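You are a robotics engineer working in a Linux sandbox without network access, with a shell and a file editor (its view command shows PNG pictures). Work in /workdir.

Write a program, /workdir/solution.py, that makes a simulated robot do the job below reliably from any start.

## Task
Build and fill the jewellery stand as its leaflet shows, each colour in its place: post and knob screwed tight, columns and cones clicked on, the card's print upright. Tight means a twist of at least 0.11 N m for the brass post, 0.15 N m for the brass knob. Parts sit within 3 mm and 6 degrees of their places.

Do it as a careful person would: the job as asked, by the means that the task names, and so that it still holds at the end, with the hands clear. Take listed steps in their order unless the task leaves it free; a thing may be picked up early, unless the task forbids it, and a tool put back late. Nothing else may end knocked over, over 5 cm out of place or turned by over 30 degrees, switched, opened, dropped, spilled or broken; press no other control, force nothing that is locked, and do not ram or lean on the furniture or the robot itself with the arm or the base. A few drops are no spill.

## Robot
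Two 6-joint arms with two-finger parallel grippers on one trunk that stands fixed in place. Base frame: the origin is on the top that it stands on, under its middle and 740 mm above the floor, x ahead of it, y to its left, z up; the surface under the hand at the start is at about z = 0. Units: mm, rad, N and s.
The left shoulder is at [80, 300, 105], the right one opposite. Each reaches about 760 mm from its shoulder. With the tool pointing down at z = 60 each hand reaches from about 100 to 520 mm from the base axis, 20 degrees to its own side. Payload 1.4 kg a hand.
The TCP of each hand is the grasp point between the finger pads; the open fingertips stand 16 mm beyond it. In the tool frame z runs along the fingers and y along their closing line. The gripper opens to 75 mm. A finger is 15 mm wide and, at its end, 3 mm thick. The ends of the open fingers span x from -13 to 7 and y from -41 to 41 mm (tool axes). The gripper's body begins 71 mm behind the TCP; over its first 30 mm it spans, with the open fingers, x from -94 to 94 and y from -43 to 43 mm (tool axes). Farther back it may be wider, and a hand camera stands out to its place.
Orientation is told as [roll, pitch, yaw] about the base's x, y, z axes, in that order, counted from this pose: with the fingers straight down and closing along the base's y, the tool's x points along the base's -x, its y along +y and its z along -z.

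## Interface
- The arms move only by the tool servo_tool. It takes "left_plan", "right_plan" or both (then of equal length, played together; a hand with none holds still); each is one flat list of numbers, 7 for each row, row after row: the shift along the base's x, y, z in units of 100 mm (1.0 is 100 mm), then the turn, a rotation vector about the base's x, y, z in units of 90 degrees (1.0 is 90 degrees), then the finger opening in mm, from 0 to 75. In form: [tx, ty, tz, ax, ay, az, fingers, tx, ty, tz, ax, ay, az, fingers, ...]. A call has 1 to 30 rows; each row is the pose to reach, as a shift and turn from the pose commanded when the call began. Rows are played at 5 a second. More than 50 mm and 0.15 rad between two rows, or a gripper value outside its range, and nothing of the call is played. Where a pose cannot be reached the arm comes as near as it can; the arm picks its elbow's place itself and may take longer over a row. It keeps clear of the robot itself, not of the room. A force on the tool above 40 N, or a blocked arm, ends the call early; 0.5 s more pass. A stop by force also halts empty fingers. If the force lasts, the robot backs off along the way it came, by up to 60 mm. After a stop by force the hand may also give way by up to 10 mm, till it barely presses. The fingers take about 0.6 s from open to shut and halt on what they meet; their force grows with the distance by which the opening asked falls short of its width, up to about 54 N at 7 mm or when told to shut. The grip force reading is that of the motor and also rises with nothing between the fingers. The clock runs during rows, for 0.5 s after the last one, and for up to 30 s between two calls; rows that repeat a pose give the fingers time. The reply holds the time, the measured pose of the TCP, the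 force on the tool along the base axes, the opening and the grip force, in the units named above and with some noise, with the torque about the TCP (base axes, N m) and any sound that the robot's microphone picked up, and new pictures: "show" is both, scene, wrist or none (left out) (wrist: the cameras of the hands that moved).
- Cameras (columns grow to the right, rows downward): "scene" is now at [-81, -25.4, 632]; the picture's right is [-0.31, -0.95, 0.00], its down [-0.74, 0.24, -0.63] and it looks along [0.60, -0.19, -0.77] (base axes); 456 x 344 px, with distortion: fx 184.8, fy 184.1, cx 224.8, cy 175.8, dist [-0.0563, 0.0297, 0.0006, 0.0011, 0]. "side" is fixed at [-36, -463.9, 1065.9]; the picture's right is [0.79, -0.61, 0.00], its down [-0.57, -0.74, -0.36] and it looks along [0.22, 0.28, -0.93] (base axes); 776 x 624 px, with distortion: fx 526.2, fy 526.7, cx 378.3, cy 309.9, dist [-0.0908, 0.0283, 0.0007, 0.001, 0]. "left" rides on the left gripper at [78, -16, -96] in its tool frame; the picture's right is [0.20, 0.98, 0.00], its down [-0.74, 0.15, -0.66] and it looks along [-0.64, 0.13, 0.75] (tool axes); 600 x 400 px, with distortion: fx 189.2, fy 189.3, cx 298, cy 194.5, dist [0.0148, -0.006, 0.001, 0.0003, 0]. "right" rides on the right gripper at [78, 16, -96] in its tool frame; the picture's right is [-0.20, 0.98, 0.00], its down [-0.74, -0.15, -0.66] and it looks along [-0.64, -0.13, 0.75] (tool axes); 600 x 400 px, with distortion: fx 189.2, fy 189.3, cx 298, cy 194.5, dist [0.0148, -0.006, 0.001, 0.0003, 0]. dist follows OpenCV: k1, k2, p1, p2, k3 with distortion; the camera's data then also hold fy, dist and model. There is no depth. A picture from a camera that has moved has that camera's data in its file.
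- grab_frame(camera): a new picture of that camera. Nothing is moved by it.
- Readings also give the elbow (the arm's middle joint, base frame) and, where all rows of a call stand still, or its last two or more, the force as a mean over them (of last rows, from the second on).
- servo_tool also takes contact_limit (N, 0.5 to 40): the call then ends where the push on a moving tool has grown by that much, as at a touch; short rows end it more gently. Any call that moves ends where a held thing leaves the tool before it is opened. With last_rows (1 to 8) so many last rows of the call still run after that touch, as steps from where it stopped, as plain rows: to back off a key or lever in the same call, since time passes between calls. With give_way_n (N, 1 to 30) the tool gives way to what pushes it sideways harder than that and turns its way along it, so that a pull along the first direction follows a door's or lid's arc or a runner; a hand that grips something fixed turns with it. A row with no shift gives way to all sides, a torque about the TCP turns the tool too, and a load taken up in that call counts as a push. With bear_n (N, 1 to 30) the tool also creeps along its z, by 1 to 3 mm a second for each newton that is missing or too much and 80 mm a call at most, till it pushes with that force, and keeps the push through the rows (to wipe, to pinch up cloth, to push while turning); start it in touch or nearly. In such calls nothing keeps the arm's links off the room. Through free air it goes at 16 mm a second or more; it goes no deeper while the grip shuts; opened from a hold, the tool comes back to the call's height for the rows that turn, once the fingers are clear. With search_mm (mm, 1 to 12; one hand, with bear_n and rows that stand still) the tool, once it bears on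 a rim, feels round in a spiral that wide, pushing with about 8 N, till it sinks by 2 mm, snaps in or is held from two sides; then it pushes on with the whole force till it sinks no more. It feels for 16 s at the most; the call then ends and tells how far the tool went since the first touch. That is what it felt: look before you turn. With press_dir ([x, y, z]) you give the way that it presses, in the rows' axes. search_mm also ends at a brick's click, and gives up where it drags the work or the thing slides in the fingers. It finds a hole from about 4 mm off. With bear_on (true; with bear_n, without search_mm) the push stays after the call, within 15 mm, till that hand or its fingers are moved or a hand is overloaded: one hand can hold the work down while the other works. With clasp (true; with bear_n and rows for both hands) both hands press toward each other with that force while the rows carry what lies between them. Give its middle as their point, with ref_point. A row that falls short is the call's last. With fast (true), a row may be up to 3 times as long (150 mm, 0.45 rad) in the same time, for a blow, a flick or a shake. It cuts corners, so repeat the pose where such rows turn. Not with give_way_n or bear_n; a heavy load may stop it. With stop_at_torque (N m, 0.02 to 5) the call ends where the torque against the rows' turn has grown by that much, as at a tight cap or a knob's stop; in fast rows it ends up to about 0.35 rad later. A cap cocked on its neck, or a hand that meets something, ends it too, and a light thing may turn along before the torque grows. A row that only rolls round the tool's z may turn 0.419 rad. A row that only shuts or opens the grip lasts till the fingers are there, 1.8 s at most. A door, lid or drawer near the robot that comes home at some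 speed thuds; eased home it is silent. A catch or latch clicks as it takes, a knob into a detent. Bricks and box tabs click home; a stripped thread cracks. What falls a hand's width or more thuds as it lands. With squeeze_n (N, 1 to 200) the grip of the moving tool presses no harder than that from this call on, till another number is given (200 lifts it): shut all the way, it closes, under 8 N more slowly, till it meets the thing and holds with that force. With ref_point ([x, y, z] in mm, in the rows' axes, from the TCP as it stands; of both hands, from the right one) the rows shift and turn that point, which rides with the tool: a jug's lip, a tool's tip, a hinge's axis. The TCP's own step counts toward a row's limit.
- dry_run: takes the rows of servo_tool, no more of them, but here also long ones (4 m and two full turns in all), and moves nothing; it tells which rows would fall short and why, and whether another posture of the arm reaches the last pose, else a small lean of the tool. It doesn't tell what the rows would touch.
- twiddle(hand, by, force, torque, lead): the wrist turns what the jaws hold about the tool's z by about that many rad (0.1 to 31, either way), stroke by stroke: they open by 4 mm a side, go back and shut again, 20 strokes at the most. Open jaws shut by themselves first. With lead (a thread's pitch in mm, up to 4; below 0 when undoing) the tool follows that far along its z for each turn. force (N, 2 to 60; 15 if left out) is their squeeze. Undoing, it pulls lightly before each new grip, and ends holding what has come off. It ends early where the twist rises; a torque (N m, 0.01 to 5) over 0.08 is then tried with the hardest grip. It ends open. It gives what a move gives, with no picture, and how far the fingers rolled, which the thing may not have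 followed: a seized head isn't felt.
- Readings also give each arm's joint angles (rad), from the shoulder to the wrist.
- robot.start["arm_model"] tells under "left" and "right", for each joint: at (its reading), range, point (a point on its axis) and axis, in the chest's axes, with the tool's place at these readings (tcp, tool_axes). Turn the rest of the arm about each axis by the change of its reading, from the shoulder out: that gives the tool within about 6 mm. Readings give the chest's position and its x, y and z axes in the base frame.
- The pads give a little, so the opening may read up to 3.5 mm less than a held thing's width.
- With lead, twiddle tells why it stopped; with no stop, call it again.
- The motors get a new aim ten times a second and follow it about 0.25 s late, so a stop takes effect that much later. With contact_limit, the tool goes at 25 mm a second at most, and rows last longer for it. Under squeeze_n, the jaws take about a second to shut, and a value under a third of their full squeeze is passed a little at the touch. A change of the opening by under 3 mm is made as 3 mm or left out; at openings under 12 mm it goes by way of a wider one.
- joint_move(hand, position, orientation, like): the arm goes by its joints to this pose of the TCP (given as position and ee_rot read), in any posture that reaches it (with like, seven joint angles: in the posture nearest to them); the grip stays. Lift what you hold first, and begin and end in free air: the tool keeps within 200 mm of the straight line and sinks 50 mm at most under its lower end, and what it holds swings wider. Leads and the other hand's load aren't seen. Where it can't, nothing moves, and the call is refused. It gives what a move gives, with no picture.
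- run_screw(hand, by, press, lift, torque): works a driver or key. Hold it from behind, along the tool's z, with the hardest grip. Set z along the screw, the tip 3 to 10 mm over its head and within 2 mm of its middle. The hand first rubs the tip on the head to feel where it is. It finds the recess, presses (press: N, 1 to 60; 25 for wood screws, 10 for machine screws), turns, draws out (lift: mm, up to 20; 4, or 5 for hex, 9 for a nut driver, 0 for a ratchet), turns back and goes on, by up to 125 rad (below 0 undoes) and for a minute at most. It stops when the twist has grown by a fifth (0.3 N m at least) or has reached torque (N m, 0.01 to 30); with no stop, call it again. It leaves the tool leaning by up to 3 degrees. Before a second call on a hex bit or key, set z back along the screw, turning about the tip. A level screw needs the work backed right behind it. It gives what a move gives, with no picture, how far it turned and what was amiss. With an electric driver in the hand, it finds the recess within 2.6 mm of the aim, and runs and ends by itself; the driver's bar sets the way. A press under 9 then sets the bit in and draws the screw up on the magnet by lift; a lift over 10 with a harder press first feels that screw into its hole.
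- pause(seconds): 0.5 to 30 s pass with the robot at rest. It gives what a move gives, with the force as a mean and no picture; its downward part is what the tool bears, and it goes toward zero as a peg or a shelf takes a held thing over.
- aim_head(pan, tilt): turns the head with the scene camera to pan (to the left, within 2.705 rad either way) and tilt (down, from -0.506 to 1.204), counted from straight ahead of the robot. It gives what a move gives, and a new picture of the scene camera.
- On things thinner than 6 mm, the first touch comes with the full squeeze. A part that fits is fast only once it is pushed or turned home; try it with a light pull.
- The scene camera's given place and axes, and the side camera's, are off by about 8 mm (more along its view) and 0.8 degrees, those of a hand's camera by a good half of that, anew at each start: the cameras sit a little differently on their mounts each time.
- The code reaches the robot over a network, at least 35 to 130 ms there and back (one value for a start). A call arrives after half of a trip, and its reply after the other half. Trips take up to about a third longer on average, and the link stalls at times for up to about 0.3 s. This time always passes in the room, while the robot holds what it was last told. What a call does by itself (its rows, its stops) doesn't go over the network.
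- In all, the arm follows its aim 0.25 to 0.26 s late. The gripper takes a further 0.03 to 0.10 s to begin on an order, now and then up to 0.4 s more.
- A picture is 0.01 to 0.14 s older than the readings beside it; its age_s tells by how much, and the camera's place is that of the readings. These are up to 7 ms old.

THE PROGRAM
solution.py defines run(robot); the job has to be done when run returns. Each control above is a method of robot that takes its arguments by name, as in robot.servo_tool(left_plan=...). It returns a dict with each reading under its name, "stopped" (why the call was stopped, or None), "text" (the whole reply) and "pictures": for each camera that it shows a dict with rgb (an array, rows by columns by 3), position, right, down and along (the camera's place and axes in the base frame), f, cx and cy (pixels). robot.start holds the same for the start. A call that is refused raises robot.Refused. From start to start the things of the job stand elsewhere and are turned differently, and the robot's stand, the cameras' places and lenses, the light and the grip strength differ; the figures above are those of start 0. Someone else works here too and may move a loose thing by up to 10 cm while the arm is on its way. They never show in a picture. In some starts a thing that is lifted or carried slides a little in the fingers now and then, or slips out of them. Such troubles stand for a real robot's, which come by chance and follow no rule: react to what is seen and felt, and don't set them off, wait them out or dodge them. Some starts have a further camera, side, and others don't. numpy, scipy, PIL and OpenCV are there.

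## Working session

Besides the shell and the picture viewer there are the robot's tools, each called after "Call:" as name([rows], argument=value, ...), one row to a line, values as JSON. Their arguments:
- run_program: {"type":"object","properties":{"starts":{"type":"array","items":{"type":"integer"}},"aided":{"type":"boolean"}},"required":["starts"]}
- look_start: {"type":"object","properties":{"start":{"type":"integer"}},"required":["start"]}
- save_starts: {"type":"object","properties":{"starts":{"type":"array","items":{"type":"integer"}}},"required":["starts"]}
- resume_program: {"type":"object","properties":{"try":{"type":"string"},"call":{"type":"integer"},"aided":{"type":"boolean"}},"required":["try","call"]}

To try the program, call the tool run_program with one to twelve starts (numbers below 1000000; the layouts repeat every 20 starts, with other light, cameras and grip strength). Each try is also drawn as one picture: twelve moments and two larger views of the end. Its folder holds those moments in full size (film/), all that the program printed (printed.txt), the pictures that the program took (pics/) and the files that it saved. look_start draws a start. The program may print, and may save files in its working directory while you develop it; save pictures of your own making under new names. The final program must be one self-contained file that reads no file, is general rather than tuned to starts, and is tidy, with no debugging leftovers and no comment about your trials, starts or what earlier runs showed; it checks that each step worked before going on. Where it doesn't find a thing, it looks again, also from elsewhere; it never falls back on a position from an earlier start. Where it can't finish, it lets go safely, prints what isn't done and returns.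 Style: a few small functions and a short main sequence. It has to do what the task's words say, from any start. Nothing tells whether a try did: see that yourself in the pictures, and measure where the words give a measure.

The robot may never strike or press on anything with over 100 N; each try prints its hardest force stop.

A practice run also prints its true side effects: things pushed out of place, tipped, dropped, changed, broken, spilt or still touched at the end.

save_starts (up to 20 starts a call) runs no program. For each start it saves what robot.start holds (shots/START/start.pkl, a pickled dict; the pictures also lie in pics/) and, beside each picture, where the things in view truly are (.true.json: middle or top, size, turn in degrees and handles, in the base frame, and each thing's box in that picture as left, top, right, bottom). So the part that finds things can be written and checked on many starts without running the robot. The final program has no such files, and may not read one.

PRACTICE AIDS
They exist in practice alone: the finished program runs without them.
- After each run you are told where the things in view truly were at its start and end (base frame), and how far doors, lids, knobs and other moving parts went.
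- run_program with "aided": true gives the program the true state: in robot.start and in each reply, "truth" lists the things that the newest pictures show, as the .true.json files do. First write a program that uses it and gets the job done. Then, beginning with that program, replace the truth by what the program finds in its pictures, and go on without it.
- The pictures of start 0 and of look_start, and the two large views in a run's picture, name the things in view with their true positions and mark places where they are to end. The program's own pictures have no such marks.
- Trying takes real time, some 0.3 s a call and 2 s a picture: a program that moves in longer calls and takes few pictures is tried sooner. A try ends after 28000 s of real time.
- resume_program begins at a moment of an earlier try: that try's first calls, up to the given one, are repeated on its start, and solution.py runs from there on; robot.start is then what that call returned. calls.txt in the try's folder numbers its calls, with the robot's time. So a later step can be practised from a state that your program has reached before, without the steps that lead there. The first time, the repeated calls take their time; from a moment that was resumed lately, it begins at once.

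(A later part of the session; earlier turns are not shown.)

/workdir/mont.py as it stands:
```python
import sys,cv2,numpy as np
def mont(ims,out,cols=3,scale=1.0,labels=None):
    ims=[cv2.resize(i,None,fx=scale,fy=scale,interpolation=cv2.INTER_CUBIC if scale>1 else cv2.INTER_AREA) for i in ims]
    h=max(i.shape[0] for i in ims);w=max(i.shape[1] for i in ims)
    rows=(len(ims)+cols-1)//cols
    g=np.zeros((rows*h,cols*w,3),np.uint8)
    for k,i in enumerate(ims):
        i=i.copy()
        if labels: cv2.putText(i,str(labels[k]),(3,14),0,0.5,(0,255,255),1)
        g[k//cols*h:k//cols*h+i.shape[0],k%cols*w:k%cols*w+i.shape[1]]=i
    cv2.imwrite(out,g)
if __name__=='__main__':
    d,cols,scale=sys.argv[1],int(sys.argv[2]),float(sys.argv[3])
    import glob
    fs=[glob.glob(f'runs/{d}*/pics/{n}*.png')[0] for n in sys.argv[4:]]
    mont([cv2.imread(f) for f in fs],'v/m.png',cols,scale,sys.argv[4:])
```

```bash
cd /workdir; cat src/f_cell.py src/g_hand.py
```

```text
# ---------------------------------------------------------------- the workplace

TABLE = (vec(40, -750), vec(660, 380))
LOOKOUTS = [vec(x, y, 0) for y in (-630, -460, -280, -100, 60, 220) for x in (170, 340, 510)]
# Looks for calibration, as turn, lean and height of the camera.
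ROUND_THE_BASE = [(0, 0.3, 300), (-0.9, 0.15, 250), (-1.4, 0.35, 230), (0, 0, 240), (1.4, 0.35, 230), (0.8, 0.15, 250)]
ROUND_THE_BANGLES = [(0, 0.3, 320), (-0.9, 0.3, 260), (0.9, 0.3, 260), (0, 0.15, 220)]


def robot_parts():
    parts = [Thing("mast", Lathe([(45, 0), (45, 50), (25, 50), (25, 600)]), "black")]
    for y in (300, -300):
        parts += [Thing("plate", Block(72, 200, 0, 8), None, (60, y, 0)),
                  Thing("shoulder", Lathe([(42, 0), (42, 130)]), "black", (60, y, 0))]
    return parts


class Cell:
    """What is known of the table: the base with what is built on it, the loose parts and the fixtures."""

    def __init__(self, robot):
        self.robot, self.left, self.right = robot, Arm(robot, "left"), Arm(robot, "right")
        self.built, self.loose, self.fixtures = bare_base(), kit(), robot_parts()
        self.gauge, self.arm = Gauge([self.right, self.left]), self.left
        self.hover = 0.0    # the height from which the working hand has come down

    def things(self, without=None):
        stand = [piece.carried(self.gauge.base) for piece in self.built] if self.gauge.base else []
        return stand + [thing for part in self.loose if part is not without for thing in part.things()] + self.fixtures

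    def part_at(self, piece):
        """The loose part that was last seen about the place of this piece of the stand, if any."""
        spot = apply(self.gauge.base, piece.pose[0])
        return next((part for part in self.loose if part.piece(piece.name) and part.pose
                     and np.linalg.norm(level(part.pose[0] - spot)) < 15), None)

    def take(self, part, piece):
        part.pieces.remove(piece)
        if not part.pieces:
            self.loose.remove(part)

    def give_back(self, arm, dropped=False):
        """Counts the part that an arm held as loose again: where it stands, or about where it has fallen."""
        position, R = arm.held.carried(arm.pose).pose
        part = Part(arm.held.at(ORIGIN), pose=(level(position) if dropped else position, about(2, yaw_of(R))))
        part.handled, part.dropped, arm.held = True, dropped, None
        self.loose.insert(0, part)
        return part

    # ------------------------------------------------------------ moving

    def arm_for(self, spot):
        return self.left if spot[1] > 0 and np.linalg.norm(spot - self.right.foot) > 450 else self.right

    def use(self, arm):
        """Makes this arm the working one; the other goes out of its way."""
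        if arm is not self.arm:
            self.park()
        self.arm = arm

    def park(self):
        yaw = 0.3 if self.arm is self.left else -1.0
        self.reach([(self.arm.foot + about(2, yaw) @ vec(260, 0, 215), hand_axes(yaw, 0.5))])

    def reach(self, stances, rise=0.0, **options):
        """Travels to rise above the first of these tool poses that is open to the robot, and returns that pose."""
        arm, things, stances, self.hover = self.arm, self.things(), list(itertools.islice(stances, 80)), 0.0
        for tolerated, stance in itertools.product((8, 100), stances):
            near = [thing.top for part in self.loose for thing in part.things()
                    if min(np.linalg.norm(thing.pose[0] - pose[0]) for pose in (stance, arm.pose)) < 280]
            corners, lack = route(arm, lifted(stance, rise), things, max(near, default=0) + 12)
            inward = stance[0] - 6 * unit(level(stance[0] - arm.foot)), stance[1]
            beyond = arm.joints_for(stacked([lifted(inward, rise), inward, stance]))
            if lack < tolerated and arm.can_go(corners, beyond):
                say("  reach", [s is stance for s in stances].index(True), "lack %.0f" % lack, stance[0], "yaw %.2f lean %.2f" % heading(stance[1]), "top %.0f" % forward(np.array(corners))[0][:, 2].max()) #D
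                arm.follow(corners, **options)
                self.hover = stance[0][2] + rise
                return stance
        raise Trouble("the arm finds no way")

    def withdraw(self, **options):
        """Lifts the hand straight back to the height from which it came down."""
        pose = self.arm.pose
        self.arm.slide(lifted(pose, max(self.hover - pose[0][2], 0)), pace=10, **options)

    def look(self, arm, spot, turn=0.0, lean=0.15, height=280.0):
        self.use(arm)
        self.reach(viewpoints(arm, spot, self.things(), turn, lean, height), show="wrist")
        return arm.view()

    # ------------------------------------------------------------ the base

    def guess_base(self):
        """Finds the base roughly with the head's camera, and returns that view."""
        view = View(self.robot.grab_frame(camera="scene")["pictures"]["scene"])
        poses = scan(view, self.built[0], *TABLE, np.radians(np.arange(-138, -41, 6)))
        fits = [Fit(view, self.built, pose, spread(10, 10, 1e-3, 1e-5, 1e-5, 0.08)) for pose in poses]
        if not fits:
            raise Trouble("the base is not in sight")
        self.gauge.guess_base(max(fits, key=lambda fit: fit.matched.sum()).pose)
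        return view

    def find_leaflet(self, view):
        leaflet = Thing("leaflet", LEAFLET, "light", (0, 0, 137), about(2, -np.pi / 2) @ about(0, np.pi / 3))
        poses = scan(view, leaflet, vec(450, -500), vec(800, 100), np.radians([-9, -6, -3, 0, 3, 6, 9]), 2)
        fits = [Fit(view, [leaflet.at(ORIGIN)], pose, spread(10, 10, 3, 0.01, 0.02, 0.05)) for pose in poses]
        self.fixtures += [leaflet.at(fit.pose) for fit in fits if fit.share > 0.6][:1]

    def sight_base(self, view, others=()):
        """The base's pose as the view shows it, judged by the pieces that have no play."""
        firm = [piece for piece in self.built if piece.shape not in (DISH, KNOB, BANGLE, RING, CARD)]
        cover = [piece.carried(self.gauge.base) for piece in self.built if piece not in firm]
        return self.gauge.measure(view, firm, cover + list(others))

    def check_base(self):
        """Makes sure of the base's place, and finds it anew if it has been moved."""
        for turn in (0, 0.7, -0.7):
            if self.sight_base(self.look(self.right, self.gauge.base[0], turn, 0.3, 320)):
                return
            self.park()
            self.guess_base()
        raise Trouble("the base is not in sight")

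    # ------------------------------------------------------------ the loose parts

    def survey(self):
        """Calibrates the right arm on the base and the left one on the bangles, and finds the loose parts."""
        for arm in (self.right, self.left):
            arm.follow([raised(arm, arm.pose, 200)])
        self.find_leaflet(self.guess_base())
        unseen = Thing("unseen parts", Block(640, 1160, 0, 90), None, (360, -200, 0))
        self.fixtures.append(unseen)
        try:
            views = [self.look(self.right, self.gauge.base[0], *angle) for angle in ROUND_THE_BASE]
            views += [self.look(self.right, vec(x, y, 0), height=320)
                      for x, y in ((170, -430), (300, -630), (480, -480), (320, 20))]
        finally:
            self.fixtures.remove(unseen)
        self.right.fit_mount(views)
        if sum(bool(self.sight_base(view)) for view in views[:len(ROUND_THE_BASE)]) < 4:
            raise Trouble("the right arm could not be calibrated")
        self.search(views)
        bangles = [part for part in self.loose if part.found and part.pieces[0].shape is BANGLE]
        views = [self.look(self.left, vec(320, 50, 0), *angle) for angle in ROUND_THE_BANGLES]
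        views += [self.look(self.left, vec(x, y, 0), height=300) for x, y in ((180, 120), (450, 180))]
        self.left.fit_mount(views)
        for view, part in itertools.product(views, bangles):
            self.gauge.measure(view, part.pieces, self.things(part), part.pose)
        self.search(views)

    def sightings(self, view, part):
        """Fits of a part at the places where the view seems to show it."""
        first, others = part.pieces[0], self.things(part)
        yaws = np.radians(np.arange(0, 360, 10)) if isinstance(first.shape, Block) else np.zeros(1)
        for floor in (0, TOP) if part.dropped else (0,):
            for pose, turn in itertools.product(scan(view, first.at(lifted(ORIGIN, floor)), *TABLE, yaws[:18]), yaws[::18]):
                pose = pose[0], about(2, turn) @ pose[1]
                fit = Fit(view, part.pieces, pose, spread(4, 4, 1, 0.004, 0.004, 0.08), others)
                refuted = sum(np.linalg.norm(fit.pose[0] - phantom) < 20 for phantom in part.phantoms) > 1
                crowded = min(thing.distance(fit.pose[0] + UP * 4) for thing in others) < min(first.shape.radius, 35) - 8
                if fit.share > 0.55 and not (refuted or crowded) and share_in_view(view, first.at(fit.pose), others) > 0.4:
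                    yield fit

    def search(self, views):
        """Looks in these views for every part whose place is unknown."""
        for view in views:
            view.pose = view.arm.camera_at(view)
            keep("search", view, things=self.things()) #D
        for part in self.loose:
            if not part.found:
                fits = [fit for view in views for fit in self.sightings(view, part)]
                if fits:
                    part.pose, part.found = max(fits, key=lambda fit: fit.evidence).pose, True
                    say("  found", part.pieces[0].name, part.pose[0], [(round(f.evidence), round(f.share, 2), round(np.linalg.norm(f.pose[0] - part.pose[0]))) for f in sorted(fits, key=lambda f: -f.evidence)[:4]]) #D

    def sight(self, view, part, doubt):
        """Corrects a part's pose, known within doubt mm, from a view; tells whether the part was there."""
        tilt = 0.05 if part.dropped else 0.004
        fit = locate(view, part.pieces, part.pose, spread(doubt, doubt, min(doubt, 3), tilt, tilt, doubt / 200), self.things(part))
        if doubt < 10 or fit.share < 0.4: say("  sight", part.pieces[0].name, fit.matched, fit.open, fit.change * SC) #D
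        if doubt < 10 or fit.share < 0.4: keep("sight", view, pieces=part.pieces, pose=part.pose, doubt=doubt, others=self.things(part)) #D
        if fit.share < 0.4:
            part.lose()
        else:
            part.pose = fit.pose
        return part.found

    def review(self, view):
        """Brings the loose parts up to date from a view."""
        for part in self.loose:
            if part.found and np.linalg.norm(part.pose[0] - view.pose[0]) < 430:
                if share_in_view(view, part.things()[0], self.things(part)) > 0.6:
                    self.sight(view, part, 10)
        if not all(part.found for part in self.loose):
            self.search([view])

    def find(self, name):
        """A loose part with a piece of this name, just seen by the arm that is to take it."""
        parts = [part for part in self.loose if part.piece(name)]
        last = next((part.pose for part in parts if part.pose), self.arm.pose)[0]
        spots = sorted(LOOKOUTS, key=lambda spot: np.linalg.norm(spot - last))
        for turn, lookout in itertools.product((0, 0.8), [level(last)] + spots):
            for _ in range(3):
                part = next((part for part in parts if part.found), None)
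                spot = part.piece(name).carried(part.pose).pose[0] if part else lookout
                self.review(self.look(self.arm_for(spot), spot, turn))
                if part and part.found and np.linalg.norm(part.piece(name).carried(part.pose).pose[0] - spot) < 25:
                    return part
                if not part and not any(part.found for part in parts):
                    break
        for part in parts:
            part.phantoms.clear()
        raise Trouble(f"the {name} is not to be found")


# ---------------------------------------------------------------- taking and letting go

class Grip:
    """How a kind of part is held.

    The pads meet it at this height, where it is width thick, and the fingertips go depth below that.
    The fingers come to it with this opening.
    """

    def __init__(self, height, depth, width, opening):
        self.height, self.depth, self.width, self.opening = height, depth, width, opening

    def tool(self, foot, yaw, lean):
        """The tool's pose on a part that stands at foot."""
        R = hand_axes(yaw, lean)
        pad = UP * (16 - (self.depth - 6 * abs(np.sin(lean))) / np.cos(lean))
        return foot + UP * self.height - R @ pad, R


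GRIPS = {POST: Grip(87, 14, 21.6, 50), DISH: Grip(10, 8, 72, 75), KNOB: Grip(24, 13, 25.4, 45),
         COLUMN: Grip(50, 16, 49.4, 75), BANGLE: Grip(8, 6.5, 70, 75), CONE: Grip(22, 8.5, 13.4, 40),
         RING: Grip(5, 3.8, 23, 42), CARD: Grip(36, 10, 3, 24)}
LEANS = np.arange(-6, 8) * 0.1
BEST_LEAN = 0.2    # puts the fingertips straight under the wrist, so that pressing does not bend it


def yaws_for(thing):
    return yaw_of(thing.pose[1]) + vec(0, np.pi) if thing.shape is CARD else np.radians(np.arange(0, 360, 15))


def rise_over(thing):
    """How far the hand has to be above its grip on a thing for the fingertips to be level with the top."""
    grip = GRIPS[thing.shape]
    return thing.shape.height - grip.height + grip.depth


def costs_on(cell, arm, thing, poses, rise):
    """The stance costs of tool poses on a thing; the thing and what it rests on are no obstacles."""
    obstacles = [other for other in cell.things() if other.distance(thing.pose[0]) > 5]
    return stance_costs(arm, poses, rise, GRIPS[thing.shape].opening, obstacles)


def grips_on(cell, arm, thing, rise):
    """All tool poses that grip a standing thing, and their costs by lean and yaw."""
    grip = GRIPS[thing.shape]
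    poses = [grip.tool(thing.pose[0], yaw, lean) for lean in LEANS for yaw in yaws_for(thing)]
    costs = costs_on(cell, arm, thing, poses, rise).reshape(len(LEANS), -1)
    return poses, costs + 3 * np.abs(LEANS - BEST_LEAN)[:, None]


def tool_for(held, seat, yaw):
    """The tool pose, heading about along yaw, that stands the held part upright on a seat."""
    axis = held.pose[1][:, 2]
    R = hand_axes(yaw, np.arctan2(-axis[0], -axis[2]))
    R = rot(np.cross(R @ axis, seat[1][:, 2])) @ R
    if held.shape is CARD:
        R = about(2, wrap(2 * (yaw_of(seat[1]) - yaw_of(R @ held.pose[1]))) / 2) @ R
    return seat[0] - R @ held.pose[0], R


def ways_to_stand(cell, seat, rise):
    """The tool poses that stand the held part on a seat, the best first."""
    thing = cell.arm.held.at(seat)
    poses = [tool_for(cell.arm.held, seat, yaw) for yaw in yaws_for(thing)]
    return ranked(poses, costs_on(cell, cell.arm, thing, poses, rise))


def sight_held(cell, view):
    """Finds how the part sits in the hand, and whether it has slid."""
    arm = view.arm
    tool = compose(view.pose, inverse(arm.mount))
    axes = np.kron(np.eye(2), tool[1])
    near, far = (axes @ spread(1.5 * k, 0.5, 1.5 * k, 0.012, 0.03 * k, 0.012) @ axes.T for k in (1, 3))
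    fit, wide = Fit(view, [arm.gripped], tool, near, cell.things()), locate(view, [arm.gripped], tool, far, cell.things())
    slid = wide.share > max(0.6, fit.share + 0.25) and wide.matched[0] > fit.matched[0] + 8
    keep("held", view, pieces=[arm.gripped], pose=tool, doubt=near, others=cell.things()) #D
    say("  held", fit.matched, fit.open, axes.T @ fit.change * SC, "SLID" * int(slid), wide.matched, axes.T @ wide.change * SC, "w", arm.width) #D
    if slid or fit.matched[0] > 10:
        arm.held = arm.gripped.carried(compose(inverse(tool), (wide if slid else fit).pose))
    if slid:
        arm.gripped = arm.held


def close_in(cell, part, piece, stance):
    """Goes by sight from above a piece down to the grip on it. Returns the piece as it stands."""
    arm, grip, (yaw, lean) = cell.arm, GRIPS[piece.shape], heading(stance[1])
    above = rise_over(piece) + 4
    for doubt in (6, 2):
        if not cell.sight(arm.view(), part, doubt):
            raise Trouble(f"the {piece.name} is not where it was")
        thing = piece.carried(part.pose)
        if piece.shape is CARD:
            yaw += wrap(2 * (yaw_of(thing.pose[1]) - yaw)) / 2
        stance = grip.tool(thing.pose[0], yaw, lean)
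        arm.slide(lifted(stance, above), pace=10, show="wrist" if doubt > 2 else "none")
    arm.settle(lifted(stance, above), within=float(np.clip((grip.opening - grip.width) / 6, 0.6, 1.2)))
    arm.slide(stance, pace=6, touch=True)
    if np.linalg.norm(arm.miss(stance)) > 2:
        arm.slide(stance, pace=6, touch=True)
    say("  down", arm.miss(stance) @ stance[1], brief(arm.reply, arm.side)) #D
    if arm.miss(stance)[2] > 4:
        raise Trouble(f"the fingers do not get down beside the {piece.name}")
    return thing


def pick(cell, step):
    """Takes up the part for a step, if possible with a grip that also suits its place."""
    part = cell.find(step.piece.name)
    arm, piece = cell.arm, part.piece(step.piece.name)
    thing, grip = piece.carried(part.pose), GRIPS[piece.shape]
    rise = max(rise_over(thing) + 10, step.rise * (part is cell.part_at(step.piece)))
    poses, costs = grips_on(cell, arm, thing, rise)
    if arm is cell.right:
        later = grips_on(cell, arm, step.piece.carried(cell.gauge.base), step.rise)[1]
        costs += np.minimum(later.min(1, keepdims=True), 30)
    say("pick", piece.name, arm.side, thing.pose[0], "cost %.1f" % costs.min(), "t%.0f" % arm.reply["time"]) #D
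    if costs.min() >= 100:
        part.lose()
    arm.opening = grip.opening
    thing = close_in(cell, part, piece, cell.reach(ranked(poses, costs.ravel()), rise, show="wrist"))
    position = apply(inverse(arm.pose), thing.pose[0]) * [1, 0, 1]
    taken = piece.at((position, hand_axes(0, heading(arm.pose[1])[1]).T))
    arm.grip(0, squeeze_n=200)
    say("  shut", brief(arm.reply, arm.side)) #D
    if not max(grip.width - 4.5, 0.8) < arm.width < grip.width + 2:
        arm.grip(grip.opening)
        raise Trouble(f"the fingers have not got the {piece.name}")
    arm.held = arm.gripped = taken
    cell.take(part, piece)
    cell.withdraw(show="wrist")
    sight_held(cell, arm.view())


def sink(arm, stance, top, bottom):
    """Lowers the held part, in small steps near these two heights above a pose, till it is held up.

    Returns the height that it has come to.
    """
    reached = np.inf
    for height in np.arange(top - 3, bottom - 10, -3.0):
        if not bottom + 8 < height < top - 13:
            arm.slide(lifted(stance, height), pace=5, touch=True)
            before, reached = reached, arm.miss(stance, arm.held.pose[0])[2]
            say("    sink %.1f %.1f" % (height, reached), arm.reply[arm.side + "_force"]) #D
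            if reached > max(before - 1, height + 2.5):
                break
    return reached


def let_go(cell):
    """Opens the hand on a part that stands, and lifts it clear."""
    arm = cell.arm
    arm.relax()
    part = cell.give_back(arm)
    arm.grip(GRIPS[part.pieces[0].shape].opening)
    cell.withdraw(show="wrist")


def set_aside(cell):
    """Stands the held part on a free spot of the table that is handy for the right arm."""
    arm, things = cell.arm, cell.things()
    spots = np.array(list(itertools.product(np.arange(140, 460, 15), np.arange(-600, 120, 15), [0.0])))
    gaps = np.min([thing.distance(spots + UP * 5) for thing in things], 0) - arm.held.shape.radius
    strain = sum(np.abs(np.linalg.norm(spots - each.foot, axis=1) - 290) ** 2 for each in {arm, cell.right}) / 100
    costs = strain + 4 * np.maximum(45 - gaps, 0) + np.linalg.norm(spots - arm.pose[0], axis=1) / 10 + 1e4 * (gaps < 12)
    seats = [(spot, about(2, np.arctan2(*(spot - arm.foot)[1::-1]))) for spot in spots[np.argsort(costs)[:12]]]
    say("aside", arm.held.name, arm.side, seats[0][0], "gap %.0f" % gaps[np.argmin(costs)]) #D
    stance = cell.reach((pose for seat in seats for pose in ways_to_stand(cell, seat, 25)[:3]), 25, show="wrist")
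    sight_held(cell, arm.view())
    yaw = heading(stance[1])[0]
    stance = tool_for(arm.held, (level(apply(stance, arm.held.pose[0])), about(2, yaw)), yaw)
    sink(arm, stance, 14, -6)
    let_go(cell)
```

```bash
cd /workdir; cat src/h_steps.py src/z_main.py
```

```text
# ---------------------------------------------------------------- the leaflet's steps

THREAD, CLICK = "thread", "click"
# Where to try, forward and to the left, till a part goes onto its peg; the first try is meant to miss.
NUDGES = [(0, 5), (0, 0), (-1.5, 0), (1.5, 0), (0, 1.5), (0, -1.5), (0, 0), (-3, 0), (3, 0),
          (-1.5, 2), (1.5, -2), (1.5, 2), (-1.5, -2), (-4.5, 0), (4.5, 0)]


class Step:
    """A part and its place on the base.

    peg is the height of what it goes over there, and rest how high it stays till its fastening is made.
    """

    def __init__(self, name, place, peg, rest=0.0, fastening=None):
        self.piece = next(part.piece(name) for part in kit() if part.piece(name)).at((place, EYE))
        self.peg, self.rise, self.rest, self.fastening = peg, peg + 12, rest, fastening


def leaflet_steps():
    steps = [Step("post", POST_PLACE, 10.4, 3.9, THREAD), Step("dish", POST_PLACE + UP * 89.7, 14),
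             Step("knob", POST_PLACE + UP * 92.7, 11, 6, THREAD)]
    steps += [Step("column", place, 19.5, 4, CLICK) for place in COLUMN_PLACES]
    for height, colours in ((0, ("red", "blue")), (16, ("yellow", "white")), (32, ("green", "purple"))):
        steps += [Step(colour + " bangle", place + UP * height, 81.5 - height) for colour, place in zip(colours, COLUMN_PLACES)]
    steps += [Step("cone", place, 7.9, 4, CLICK) for place in CONE_PLACES]
    steps += [Step(colour + " ring", place + UP * 10.5, 33.5) for colour, place in zip(("gold", "pink", "teal"), CONE_PLACES)]
    return steps + [Step("card", CARD_PLACE, 11.4)]


def fetch(cell, step):
    """Gets the part into the right hand, by way of the table if its first grip does not suit its place.

    Returns the tool poses that put it there.
    """
    for _ in range(3):
        if not cell.arm.held:
            pick(cell, step)
        stances = cell.arm is cell.right and ways_to_stand(cell, compose(cell.gauge.base, step.piece.pose), step.rise)
        if stances:
            return stances
        set_aside(cell)
    raise Trouble(f"no grip on the {step.piece.name} suits its place")


def aim(cell, step, stance, felt=0.0):
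    """Corrects the tool pose that has the held part on its place, from the newest picture of both.

    A picture leaves the distance in doubt: felt is how much higher than it shows the part has met its place.
    """
    arm = cell.right
    view = arm.view()
    base = cell.sight_base(view, [arm.held.carried(arm.pose)])
    if not base:
        raise Trouble("the base is not where it was")
    sight_held(cell, view)
    position, R = tool_for(arm.held, compose(base, step.piece.pose), heading(stance[1])[0])
    ray = R @ (arm.mount[0] - arm.held.pose[0])
    return position + felt * ray / ray[2], R


def engage(cell, step, stance):
    """Feels for the top of the peg, and then for the way onto it. Returns the corrected pose for the place."""
    arm, felt = cell.right, 0.0
    tried = stance = aim(cell, step, stance)
    for nudge in NUDGES:
        arm.slide(lifted(tried, step.peg + 4), pace=8, show="wrist")
        stance = aim(cell, step, stance, felt)
        tried = stance[0] + about(2, heading(stance[1])[0]) @ vec(*nudge, 0), stance[1]
        arm.settle(lifted(tried, step.peg + 3), arm.held.pose[0])
        height = sink(arm, tried, step.peg, step.rest) + 1
        say("  peck", nudge, "at", arm.miss(stance, arm.held.pose[0]) @ about(2, heading(stance[1])[0]), "depth %.1f felt %.1f" % (step.peg - height, felt), brief(arm.reply)) #D
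        if nudge is NUDGES[0] or height > step.peg + 2:
            felt += np.clip(height - step.peg, -5, 5)
            tried = lifted(tried, np.clip(height - step.peg, -2, 5))
        elif height < step.rest + min(0.5 * (step.peg - step.rest), 4):
            return stance
    raise Trouble(f"the {step.piece.name} does not go on")


def lay(cell, step, stance):
    """Lowers the held hoop over its column or cone, and centres it there."""
    arm = cell.right
    arm.slide(lifted(aim(cell, step, stance), step.peg + 4), pace=8, show="wrist")
    stance = aim(cell, step, stance)
    arm.settle(lifted(stance, step.peg + 3), arm.held.pose[0], 1.5)
    felt = sink(arm, stance, step.peg, 0) + 1
    say("  laid", arm.miss(stance, arm.held.pose[0]), brief(arm.reply)) #D
    if felt > 8:
        raise Trouble(f"the {step.piece.name} does not go down")
    if step.piece.shape is BANGLE:
        arm.slide(lifted(stance, felt + 3), pace=8, show="wrist")
        stance = aim(cell, step, stance, felt)
        arm.settle(lifted(stance, 1.5), arm.held.pose[0])
        say("  centred", arm.miss(stance, arm.held.pose[0]), brief(arm.reply)) #D


def click_on(arm, stance, clicks):
    """Presses the held part down, harder and harder, till the arm has heard more clicks or it withstands a light pull."""
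    foot = arm.held.pose[0]
    for force in (15, 21, 27, 33):
        if arm.clicks == clicks:
            arm.exert(arm.joints_for(stance), foot, force)
            say("  press", force, arm.miss(stance, foot), brief(arm.reply)) #D
    if arm.clicks == clicks:
        arm.exert(arm.joints_for(stance), foot, -10)
        say("  pull", arm.miss(stance, foot), brief(arm.reply)) #D
        if arm.miss(stance, foot)[2] > 3:
            raise Trouble(f"the {arm.held.name} does not click on")


def put(cell, step):
    """Fetches the part and leaves it on its place, or on its thread."""
    stances = fetch(cell, step)
    say("put", step.piece.name, "t%.0f" % cell.right.reply["time"]) #D
    stance = cell.reach(stances, step.rise, show="wrist")
    clicks = cell.right.clicks
    stance = (lay if step.piece.shape in (BANGLE, RING) else engage)(cell, step, stance)
    if step.fastening == CLICK:
        click_on(cell.right, stance, clicks)
    let_go(cell)


def sight_placed(cell, step, view):
    """The fit of a part about its place in a view, or None if it is not to be seen there."""
    base = cell.sight_base(view, [step.piece.carried(cell.gauge.base)])
    if not base:
        return None
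    sideways, upward = (2, 0.4) if step.piece.shape in (BANGLE, RING) else (0.5, 3)
    doubt = spread(sideways, sideways, upward, 0.01, 0.01, 0.02)
    fit = locate(view, [step.piece.at(ORIGIN)], compose(base, step.piece.pose), doubt, [t.carried(base) for t in cell.built])
    say("  placed", step.piece.name, fit.matched, fit.open, np.kron(np.eye(2), base[1]).T @ fit.change * SC) #D
    keep("placed", view, pieces=[step.piece.at(ORIGIN)], pose=compose(base, step.piece.pose), doubt=doubt, others=[t.carried(base) for t in cell.built]) #D
    return fit if fit.share > 0.4 and fit.matched[0] > 12 else None


def card_in_slot(cell, view):
    """Whether a view from the front shows the card in its slot: it hides the far rail and not the near one."""
    base = cell.sight_base(view, [Thing("card", CARD, "light", CARD_PLACE).carried(cell.gauge.base)])
    if not base or (apply(inverse(base), view.pose[0]) - CARD_PLACE)[1] > -50:
        return False
    near, far = ([CARD_PLACE + (x, y, z) for x in range(-15, 16, 3)] for y, z in ((-6.8, 7), (5, 11)))
    near, far = (sample(view.likeness("brass"), view.project(apply(base, rail))).mean() for rail in (near, far))
    say("  rails", near, far) #D
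    return near - far > 0.4


def in_place(cell, step, raised=0.0):
    """Whether the part stands on its place, or no more than raised above it. It looks from elsewhere before it says no."""
    spot = apply(cell.gauge.base, step.piece.pose[0])
    for turn in (None, 0.5, -0.5):
        view = cell.right.view() if turn is None else cell.look(cell.right, spot, turn, 0.3, spot[2] + 170)
        if step.piece.shape is CARD:
            right = card_in_slot(cell, view)
        else:
            fit = sight_placed(cell, step, view)
            right = fit and np.hypot(*fit.change[:2]) < 2.4 and fit.change[2] < raised + 2.7
        if right:
            return True
    return False


def widest_stroke(cell, thing):
    """The lean and the yaws, in clockwise order, of the widest turn that the hand can make round a thing."""
    arm, foot, strokes = cell.right, thing.pose[0], []
    yaws = np.arctan2(*(foot - arm.foot)[1::-1]) + np.arange(1.65, -1.66, -0.1)
    for lean in (0, 0.1, 0.2, 0.3):
        costs = costs_on(cell, arm, thing, [GRIPS[thing.shape].tool(foot, yaw, lean) for yaw in yaws], 0)
        barred = np.r_[-1, np.flatnonzero(costs >= 100), len(yaws)]
        widest = np.argmax(np.diff(barred))
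        strokes.append((lean, yaws[barred[widest] + 1:barred[widest + 1]]))
    return max(strokes, key=lambda stroke: len(stroke[1]))


def withstands_twist(arm):
    """Twists the gripped part on, well beyond the twist asked for plus the wrist's friction; tells whether it is tight."""
    arm.relax()
    arm.grip(0, squeeze_n=200)
    for _ in range(8):
        before = arm.q[5]
        twist = arm.exert(arm.q, torque=0.6)[arm.side + "_moment"][2]
        say("  twist", "%.0f" % ((arm.q[5] - before) * 1e3), brief(arm.reply)) #D
        if not 0.008 < arm.q[5] - before < 0.036:
            break
    return twist > 0.3


def tighten(cell, step):
    """Screws down the part that stands on its thread, stroke by stroke, till it is tight."""
    arm, grip = cell.right, GRIPS[step.piece.shape]
    thing = step.piece.carried(lifted(cell.gauge.base, step.rest))
    lean, yaws = widest_stroke(cell, thing)
    say("tighten", step.piece.name, lean, len(yaws), "t%.0f" % arm.reply["time"]) #D
    if len(yaws) < 8:
        raise Trouble(f"there is no room to turn the {thing.name}")

    def stroke(foot):
        return arm.joints_for(stacked([grip.tool(foot, yaw, lean) for yaw in yaws]))

    foot, rise, arm.opening = thing.pose[0], rise_over(thing) + 6, grip.opening
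    poses, costs = grips_on(cell, arm, thing, rise)
    arm.slide(cell.reach(ranked(poses, costs.ravel()), rise), pace=10)
    for _ in range(900 // len(yaws)):
        arm.follow(stroke(foot)[np.argmin(np.abs(stroke(foot) - arm.q).sum(1))::-1], show="wrist")
        fit = sight_placed(cell, step, arm.view())
        foot = fit.pose[0] if fit else foot
        arm.settle(grip.tool(foot, yaws[0], lean), within=1.2)
        arm.grip(0, squeeze_n=28)
        if abs(arm.width - grip.width) > 4.5:
            arm.grip(grip.opening)
            raise Trouble(f"the fingers have not got the {thing.name}")
        stopped = arm.follow(stroke(foot - UP * 1.5)[1:], touch=True, stop_at_torque=0.15)["stopped"]
        say("  stroke", arm.miss(grip.tool(foot, heading(arm.pose[1])[0], lean)), "%.2f" % (yaws[0] - heading(arm.pose[1])[0]), brief(arm.reply)) #D
        tight = (stopped or not fit or fit.change[2] < 1.2) and withstands_twist(arm)
        arm.relax()
        arm.grip(grip.opening)
        if tight:
            return cell.withdraw(show="wrist")
    raise Trouble(f"the {thing.name} does not get tight")


def assemble(cell, step):
    """Does one step of the leaflet, or what an earlier attempt has left of it."""
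    loose = step.rest if step.fastening == THREAD else 0
    if not (cell.part_at(step.piece) and in_place(cell, step, loose)):
        put(cell, step)
        if not in_place(cell, step, loose):
            raise Trouble(f"the {step.piece.name} is not on its place")
    if step.fastening == THREAD:
        tighten(cell, step)
        if not in_place(cell, step):
            raise Trouble(f"the {step.piece.name} is not screwed right down")
    cell.loose.remove(cell.part_at(step.piece))
    cell.built.append(step.piece)


# ---------------------------------------------------------------- the job

def recover(cell):
    """After trouble, gets the hand empty and clear and makes sure of the base."""
    arm = cell.arm
    arm.relax()
    if arm.held and arm.width < 0.8:
        say("DROPPED", arm.held.name, arm.pose[0]) #D
        cell.give_back(arm, dropped=True)
    if not arm.held and arm.opening == 0:
        arm.grip(min(arm.width + 20, 75))
    cell.withdraw()
    if arm is cell.right and cell.gauge.base:
        cell.check_base()
    if arm.held and arm.held.shape is not CARD:
        set_aside(cell)


def persist(cell, action, *arguments, attempts=7):
    """Does an action, and again after trouble."""
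    for attempt in range(attempts):
        try:
            if attempt:
                recover(cell)
            return action(cell, *arguments)
        except (Trouble, cell.robot.Refused) as trouble:
            say("TROUBLE", repr(trouble)[:300], "t%.0f" % cell.arm.reply["time"]) #D
            reason = str(trouble)
    raise Trouble(reason)


def finish(cell):
    """Leaves the hands empty and clear of the work."""
    if cell.arm.held or cell.arm.opening == 0:
        recover(cell)
    if cell.arm.held:
        set_aside(cell)
    cell.withdraw()
    cell.park()


def run(robot):
    cell, steps = Cell(robot), leaflet_steps()
    try:
        persist(cell, Cell.survey, attempts=3)
        while steps:
            persist(cell, assemble, steps[0])
            steps.pop(0)
    except Trouble as trouble:
        print(f"Stopped: {trouble}. Not done: {', '.join(step.piece.name for step in steps)}.")
    with contextlib.suppress(Trouble):
        persist(cell, finish, attempts=3)
    say("END", len(steps), "t%.0f" % cell.arm.reply["time"], "cpu %.0f" % __import__("time").process_time()) #D
```

```bash
cd /workdir; grep -n "TROUBLE\|FAILED\|CRASH\|DROPPED\|SLID\|END" runs/015_start*/dbg.txt | sed 's/runs.015_//; s/dbg.txt://' | cut -c1-130; cat lg.sh; cat ed.py; cat vw.py; cat bench.py
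```

```text
start10/214:TROUBLE Trouble('the knob is not where it was') t374
start10/224:TROUBLE Trouble('the knob is not where it was') t388
start10/271:TROUBLE Trouble('the knob is not to be found') t518
start10/295:TROUBLE Trouble('the knob is not where it was') t579
start10/296:FAILED knob the knob is not where it was
start10/521:TROUBLE Trouble('the white bangle is not on its place') t906
start10/692:TROUBLE Trouble('the arm finds no way') t1147
start10/697:TROUBLE Trouble('the arm finds no way') t1177
start10/702:TROUBLE Trouble('the arm finds no way') t1207
start10/707:TROUBLE Trouble('the arm finds no way') t1237
start10/708:FAILED cone the arm finds no way
start10/762:TROUBLE Trouble('the gold ring is not on its place') t1335
start10/777:TROUBLE Trouble('the gold ring is not where it was') t1350
start10/878:TROUBLE Trouble('the teal ring is not on its place') t1505
start10/921:TROUBLE Trouble('the teal ring is not on its place') t1552
start10/967:TROUBLE Trouble('the teal ring is not on its place') t1602
start10/1013:TROUBLE Trouble('the teal ring is not on its place') t1652
start10/1014:FAILED teal ring the teal ring is not on its place
start10/1016:END ['knob', 'cone', 'teal ring'] t1656 cpu 104
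start11/209:TROUBLE Trouble('stopped in row 5 (right hand): the held thing left the tool; the commanded pose is now the measured o
start11/210:DROPPED knob [ 265.4 -471.   203.6]
start11/221:TROUBLE Trouble('the knob is not where it was') t380
start11/233:TROUBLE Trouble('the knob is not where it was') t399
start11/274:TROUBLE Trouble('the knob is not on its place') t446
start11/275:FAILED knob the knob is not on its place
start11/456:TROUBLE Trouble('the fingers do not get down beside the white bangle') t690
start11/512:TROUBLE Trouble('the white bangle is not on its place') t776
start11/527:TROUBLE Trouble('the white bangle is not where it was') t790
start11/543:TROUBLE Trouble('the green bangle is not where it was') t806
start11/817:TROUBLE Trouble('the fingers have not got the pink ring') t1206
start11/926:END ['knob'] t1357 cpu 76
start12/524:TROUBLE Trouble('the white bangle is not on its place') t1013
start12/539:TROUBLE Trouble('the white bangle is not where it was') t1027
start12/595:TROUBLE Trouble('the white bangle is not to be found') t1184
start12/652:TROUBLE Trouble('the white bangle is not where it was') t1340
start12/653:FAILED white bangle the white bangle is not where it was
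start12/828:TROUBLE Trouble('the arm fell short') t1599
start12/868:TROUBLE Trouble('the arm fell short') t1661
start12/909:TROUBLE Trouble('the arm fell short') t1716
start12/949:TROUBLE Trouble('the arm fell short') t1779
start12/950:FAILED cone the arm fell short
start12/972:TROUBLE Trouble('the fingers have not got the gold ring') t1815
start12/977:TROUBLE Trouble('the gold ring is not where it was') t1822
start12/984:TROUBLE Trouble('the gold ring is not where it was') t1830
start12/1046:TROUBLE Trouble('the gold ring is not to be found') t2008
start12/1047:FAILED gold ring the gold ring is not to be found
start12/1049:END ['white bangle', 'cone', 'gold ring'] t2012 cpu 143
start13/182:TROUBLE Trouble('the post does not go on') t225
start13/187:  held [55] [140] [  2.4  -1.4  -0.5  -5.2 -19.6   2.9] SLID [140] [ 10.4  -0.3   7.3  -1.9 143.1   1.3] w 20.4
start13/590:TROUBLE Trouble('the fingers do not get down beside the white bangle') t1042
start13/833:TROUBLE Trouble('the gold ring is not where it was') t1387
start13/840:TROUBLE Trouble('the gold ring is not where it was') t1394
start13/890:TROUBLE Trouble('the gold ring is not to be found') t1529
start13/904:TROUBLE Trouble('the fingers have not got the gold ring') t1553
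start13/905:FAILED gold ring the fingers have not got the gold ring
start13/915:TROUBLE Trouble('the fingers have not got the pink ring') t1573
start13/924:TROUBLE Trouble('the fingers have not got the pink ring') t1587
start13/933:TROUBLE Trouble('the fingers have not got the pink ring') t1600
start13/942:TROUBLE Trouble('the fingers have not got the pink ring') t1615
start13/943:FAILED pink ring the fingers have not got the pink ring
start13/987:TROUBLE Trouble('the teal ring does not go down') t1674
start13/1025:TROUBLE Trouble('the teal ring does not go down') t1723
start13/1062:TROUBLE Trouble('the teal ring does not go down') t1768
start13/1099:TROUBLE Trouble('the teal ring does not go down') t1811
start13/1100:FAILED teal ring the teal ring does not go down
start13/1114:END ['gold ring', 'pink ring', 'teal ring'] t1833 cpu 85
start4/553:TROUBLE Trouble('the white bangle is not on its place') t1112
start4/568:TROUBLE Trouble('the white bangle is not where it was') t1126
start4/624:TROUBLE Trouble('the white bangle is not to be found') t1283
start4/678:TROUBLE Trouble('the white bangle is not to be found') t1442
start4/679:FAILED white bangle the white bangle is not to be found
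start4/803:TROUBLE Trouble('the arm finds no way') t1629
start4/808:TROUBLE Trouble('the arm finds no way') t1642
start4/813:TROUBLE Trouble('the arm finds no way') t1656
start4/818:TROUBLE Trouble('the arm finds no way') t1670
start4/819:FAILED cone the arm finds no way
start4/823:TROUBLE Trouble('the arm finds no way') t1684
start4/828:TROUBLE Trouble('the arm finds no way') t1698
start4/833:TROUBLE Trouble('the arm finds no way') t1711
start4/838:TROUBLE Trouble('the arm finds no way') t1725
start4/839:FAILED cone the arm finds no way
start4/841:END ['white bangle', 'cone', 'cone'] t1736 cpu 116
start5/585:TROUBLE Trouble('the yellow bangle is not on its place') t1105
start5/685:TROUBLE Trouble('the white bangle is not on its place') t1256
start5/700:TROUBLE Trouble('the white bangle is not where it was') t1269
start5/895:TROUBLE Trouble('the arm fell short') t1539
start5/935:TROUBLE Trouble('the arm fell short') t1594
start5/976:TROUBLE Trouble('the arm fell short') t1645
start5/1017:TROUBLE Trouble('the arm fell short') t1703
start5/1018:FAILED cone the arm fell short
start5/1144:TROUBLE Trouble('the teal ring does not go down') t1884
start5/1179:TROUBLE Trouble('the teal ring does not go down') t1928
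start5/1214:TROUBLE Trouble('the teal ring does not go down') t1973
start5/1249:TROUBLE Trouble('the teal ring does not go down') t2020
start5/1250:FAILED teal ring the teal ring does not go down
start5/1330:END ['cone', 'teal ring'] t2138 cpu 88
start6/158:TROUBLE Trouble('the fingers do not get down beside the dish') t304
start6/225:TROUBLE Trouble('the knob is not where it was') t399
start6/271:TROUBLE Trouble('the knob is not to be found') t522
start6/328:TROUBLE Trouble('the knob is not to be found') t665
start6/380:TROUBLE Trouble('the knob is not to be found') t800
start6/381:FAILED knob the knob is not to be found
start6/432:  held [64] [138] [ 1.9 -0.4  1.3 -1.1  7.4  0.7] SLID [109] [  5.1  -0.6   8.7   2.6 -50.7  -1. ] w 48.1
start6/515:TROUBLE Trouble('the base is not where it was') t975
start6/551:TROUBLE Trouble('the base is not where it was') t1024
start6/682:TROUBLE Trouble('the white bangle is not on its place') t1210
start6/697:TROUBLE Trouble('the white bangle is not where it was') t1224
start6/772:TROUBLE Trouble('the base is not where it was') t1311
start6/809:TROUBLE Trouble('the base is not where it was') t1362
start6/847:TROUBLE Trouble('the base is not where it was') t1414
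start6/877:TROUBLE Trouble('the purple bangle does not go down') t1454
start6/878:FAILED purple bangle the purple bangle does not go down
start6/995:TROUBLE Trouble('the cone does not go on') t1646
start6/1098:TROUBLE Trouble('the arm fell short') t1798
start6/1139:TROUBLE Trouble('the arm fell short') t1858
start6/1181:TROUBLE Trouble('the arm fell short') t1919
start6/1222:TROUBLE Trouble('the arm fell short') t1973
start6/1223:FAILED cone the arm fell short
start6/1236:END ['knob', 'purple bangle', 'cone'] t1994 cpu 120
start7/168:TROUBLE Trouble('the dish is not where it was') t334
start7/180:TROUBLE Trouble('the fingers do not get down beside the dish') t357
start7/190:TROUBLE Trouble('the fingers do not get down beside the dish') t379
start7/400:TROUBLE Trouble('the fingers do not get down beside the column') t860
start7/410:TROUBLE Trouble('the fingers do not get down beside the column') t884
start7/420:TROUBLE Trouble('the fingers do not get down beside the column') t903
start7/519:TROUBLE Trouble('the base is not where it was') t1053
start7/557:TROUBLE Trouble('the base is not where it was') t1105
start7/596:TROUBLE Trouble('the base is not where it was') t1161
start7/635:TROUBLE Trouble('the base is not where it was') t1217
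start7/636:FAILED blue bangle the base is not where it was
start7/690:TROUBLE Trouble('the fingers do not get down beside the white bangle') t1310
start7/744:TROUBLE Trouble('the white bangle is not on its place') t1399
start7/759:TROUBLE Trouble('the white bangle is not where it was') t1413
start7/815:TROUBLE Trouble('the white bangle is not to be found') t1571
start7/816:FAILED white bangle the white bangle is not to be found
start7/875:TROUBLE Trouble('the green bangle is not on its place') t1662
start7/919:TROUBLE Trouble('the purple bangle is not on its place') t1718
start7/934:TROUBLE Trouble('the purple bangle is not where it was') t1733
start7/992:TROUBLE Trouble('the purple bangle is not to be found') t1892
start7/1048:TROUBLE Trouble('the purple bangle is not to be found') t2055
start7/1049:FAILED purple bangle the purple bangle is not to be found
start7/1051:END ['blue bangle', 'white bangle', 'purple bangle'] t2059 cpu 144
start8/183:TROUBLE Trouble('the fingers have not got the post') t307
start8/247:TROUBLE Trouble('the post is not to be found') t467
start8/305:TROUBLE Trouble('the post is not to be found') t626
start8/363:TROUBLE Trouble('the post is not to be found') t786
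start8/364:FAILED post the post is not to be found
start8/410:TROUBLE Trouble('the fingers do not get down beside the column') t857
start8/562:TROUBLE Trouble('the blue bangle does not go down') t1070
start8/567:  held [92] [234] [   3.1    0.    -1.9   -1.  -170.2    0.2] SLID [242] [   3.6   -0.7    0.2  -17.2 -291.6   -0.7] w 
start8/1144:TROUBLE Trouble('the card does not go on') t1897
start8/1172:END ['post'] t1942 cpu 154
start9/132:TROUBLE Trouble('the fingers have not got the post') t194
start9/195:TROUBLE Trouble('the post is not to be found') t354
start9/253:TROUBLE Trouble('the post is not to be found') t511
start9/312:TROUBLE Trouble('the post is not to be found') t668
start9/313:FAILED post the post is not to be found
start9/419:TROUBLE Trouble('the column does not go on') t822
start9/532:TROUBLE Trouble('the column does not go on') t964
start9/646:TROUBLE Trouble('the column does not go on') t1112
start9/760:TROUBLE Trouble('the column does not go on') t1253
start9/761:FAILED column the column does not go on
start9/852:TROUBLE Trouble('the red bangle does not go down') t1406
start9/886:TROUBLE Trouble('the red bangle does not go down') t1460
start9/921:TROUBLE Trouble('the red bangle does not go down') t1516
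start9/955:TROUBLE Trouble('the red bangle does not go down') t1570
start9/956:FAILED red bangle the red bangle does not go down
start9/968:END ['post', 'column', 'red bangle'] t1595 cpu 127
#!/bin/bash
# lg.sh RUN START [from-pattern] [count]
grep -v "^  found\|gauge slab True\|gauge .* bangle\|reach 0 lack [-0-7]\|settled [0-3]" runs/$1_start$2/dbg.txt | sed -n "/${3:-pick}/,\$p" | sed 's/  */ /g; s/\[ /[/g; s/ \]/]/g' | cut -c1-170 | head -${4:-60}
def sub(p, *pairs):
    s=open(p).read()
    for a,b in pairs:
        assert a in s, (p, a)
        s=s.replace(a,b)
    open(p,'w').write(s)
def between(p, a, b, new):
    s=open(p).read(); i=s.index(a); j=s.index(b, i) if b else len(s)
    open(p,'w').write(s[:i]+new+s[j:])
import lib, pickle, glob, sys
from lib import *
from mont import mont
def unflat(x):
    if isinstance(x, tuple) and len(x) == 5 and isinstance(x[0], str):
        return Thing(x[1], getattr(lib, x[2][0]) if x[2] else OTHER[x[1]], x[3], *x[4])
    return [unflat(y) for y in x] if isinstance(x, list) else x
OTHER = {t.name: t.shape for t in robot_parts()}; OTHER['unseen parts'] = Block(1, 1, 0, 1)
def views(run, n, tags=None, names=None, limit=10**6, close=False):
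    out, f = [], open(f'runs/{run}_start{n}/views.pkl', 'rb')
    while True:
        try: tag, t, pic, pose, free, k = pickle.load(f)
        except EOFError: return out
        if len(out) >= limit: return out
        if tags and tag not in tags: continue
        if names and not ('pieces' in k and any(x in k['pieces'][0][1] for x in ([names] if isinstance(names, str) else names))): continue
        if close and np.ndim(k.get('doubt', 0)) == 0 and k.get('doubt', 0) >= 10: continue
        pic['rgb'] = cv2.imdecode(pic['rgb'], 1); v = View(pic, pose); v.free = cv2.imdecode(free, 0).astype(np.float32)
        v.tag, v.t, v.k = tag, t, {a: unflat(b) for a, b in k.items()}
        v.name = v.k['pieces'][0].name if 'pieces' in v.k else ''
        out.append(v)
def crop(v, sets, z=4, size=110, at=None, gain=1.0):
    """sets: list of (things, colour)"""
    t = sets[0][0][0] if sets else None
    c = v.project(apply(t.pose, UP * t.shape.height / 2)) if at is None else at
    x0, y0 = int(np.clip(c[0] - size / 2, 0, 600 - size)), int(np.clip(c[1] - size / 2, 0, 400 - size))
    im = cv2.resize(np.uint8(np.clip(v.picture['rgb'][y0:y0 + size, x0:x0 + size, ::-1] * gain, 0, 255)), None, fx=z, fy=z, interpolation=cv2.INTER_CUBIC)
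    for things, col in sets:
        for t in things:
            for a in v.project(t.outline(v.pose[0], 2.5)[0]):
                if abs(a).max() < 2000: cv2.circle(im, tuple(np.round((a - [x0, y0] + .5) * z - .5).astype(int)), 1, col, -1)
    return im
def show(V, z=4, size=110, cols=3, fit=True):
    ims = []
    for v in V:
        k = v.k; sets = [([p.carried(k['pose']) for p in k['pieces']], (0, 0, 255))]
        if fit:
            d = k['doubt'] if np.ndim(k['doubt']) else spread(k['doubt'], k['doubt'], min(k['doubt'], 3), .004, .004, k['doubt'] / 200)
            f = locate(v, k['pieces'], k['pose'], d, k['others']); sets.append(([p.carried(f.pose) for p in k['pieces']], (0, 255, 0)))
        ims.append(crop(v, sets, z, size))
    mont(ims, 'v/m.png', cols, 1, ['%s %s t%.0f' % (v.tag, v.name, v.t) for v in V])
if __name__ == '__main__':
    run, n, tag, name = sys.argv[1:5]; a = [int(x) for x in sys.argv[5:]] + [0, 6, 4, 110, 3, 1][len(sys.argv) - 5:]
    V = views(run, n, [tag], name)
    print(len(V)); show(V[a[0]:a[1]], a[2], a[3], a[4], a[5])
import vw, sys, importlib
from lib import *
def doubt_of(k):
    d = k['doubt']
    return d if np.ndim(d) else spread(d, d, min(d, 3), .004, .004, d / 200)
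def retint(x):
    for t in x:
        if t.name == 'holder' and 'wood' in HUES: t.tint = 'wood'
        if t.name == 'slab' and 'marble' in open('lib.py').read(): pass
    return x
def group(tag, name, run='015', starts=range(4, 14), per=2):
    out = []
    for n in starts:
        for v in vw.views(run, n, [tag], name, per, True):
            k = v.k; f = locate(v, retint(k['pieces']), k['pose'], doubt_of(k), retint(k['others']))
            out.append((n, f.share, f.matched.sum(), f.halo[0], *(f.change * SC)))
    return np.array(out)
if __name__ == '__main__':
    for g in sys.argv[1:]:
        tag, name = g.split(':'); a = group(tag, name)
        print('%-18s n%3d share %.2f min %.2f  <.6:%2d matched %3.0f halo %.2f change' % (g, len(a), a[:, 1].mean(), a[:, 1].min(), (a[:, 1] < .6).sum(), a[:, 2].mean(), a[:, 3].mean()), a[:, 4:9].mean(0), a[:, 4:9].std(0))
```

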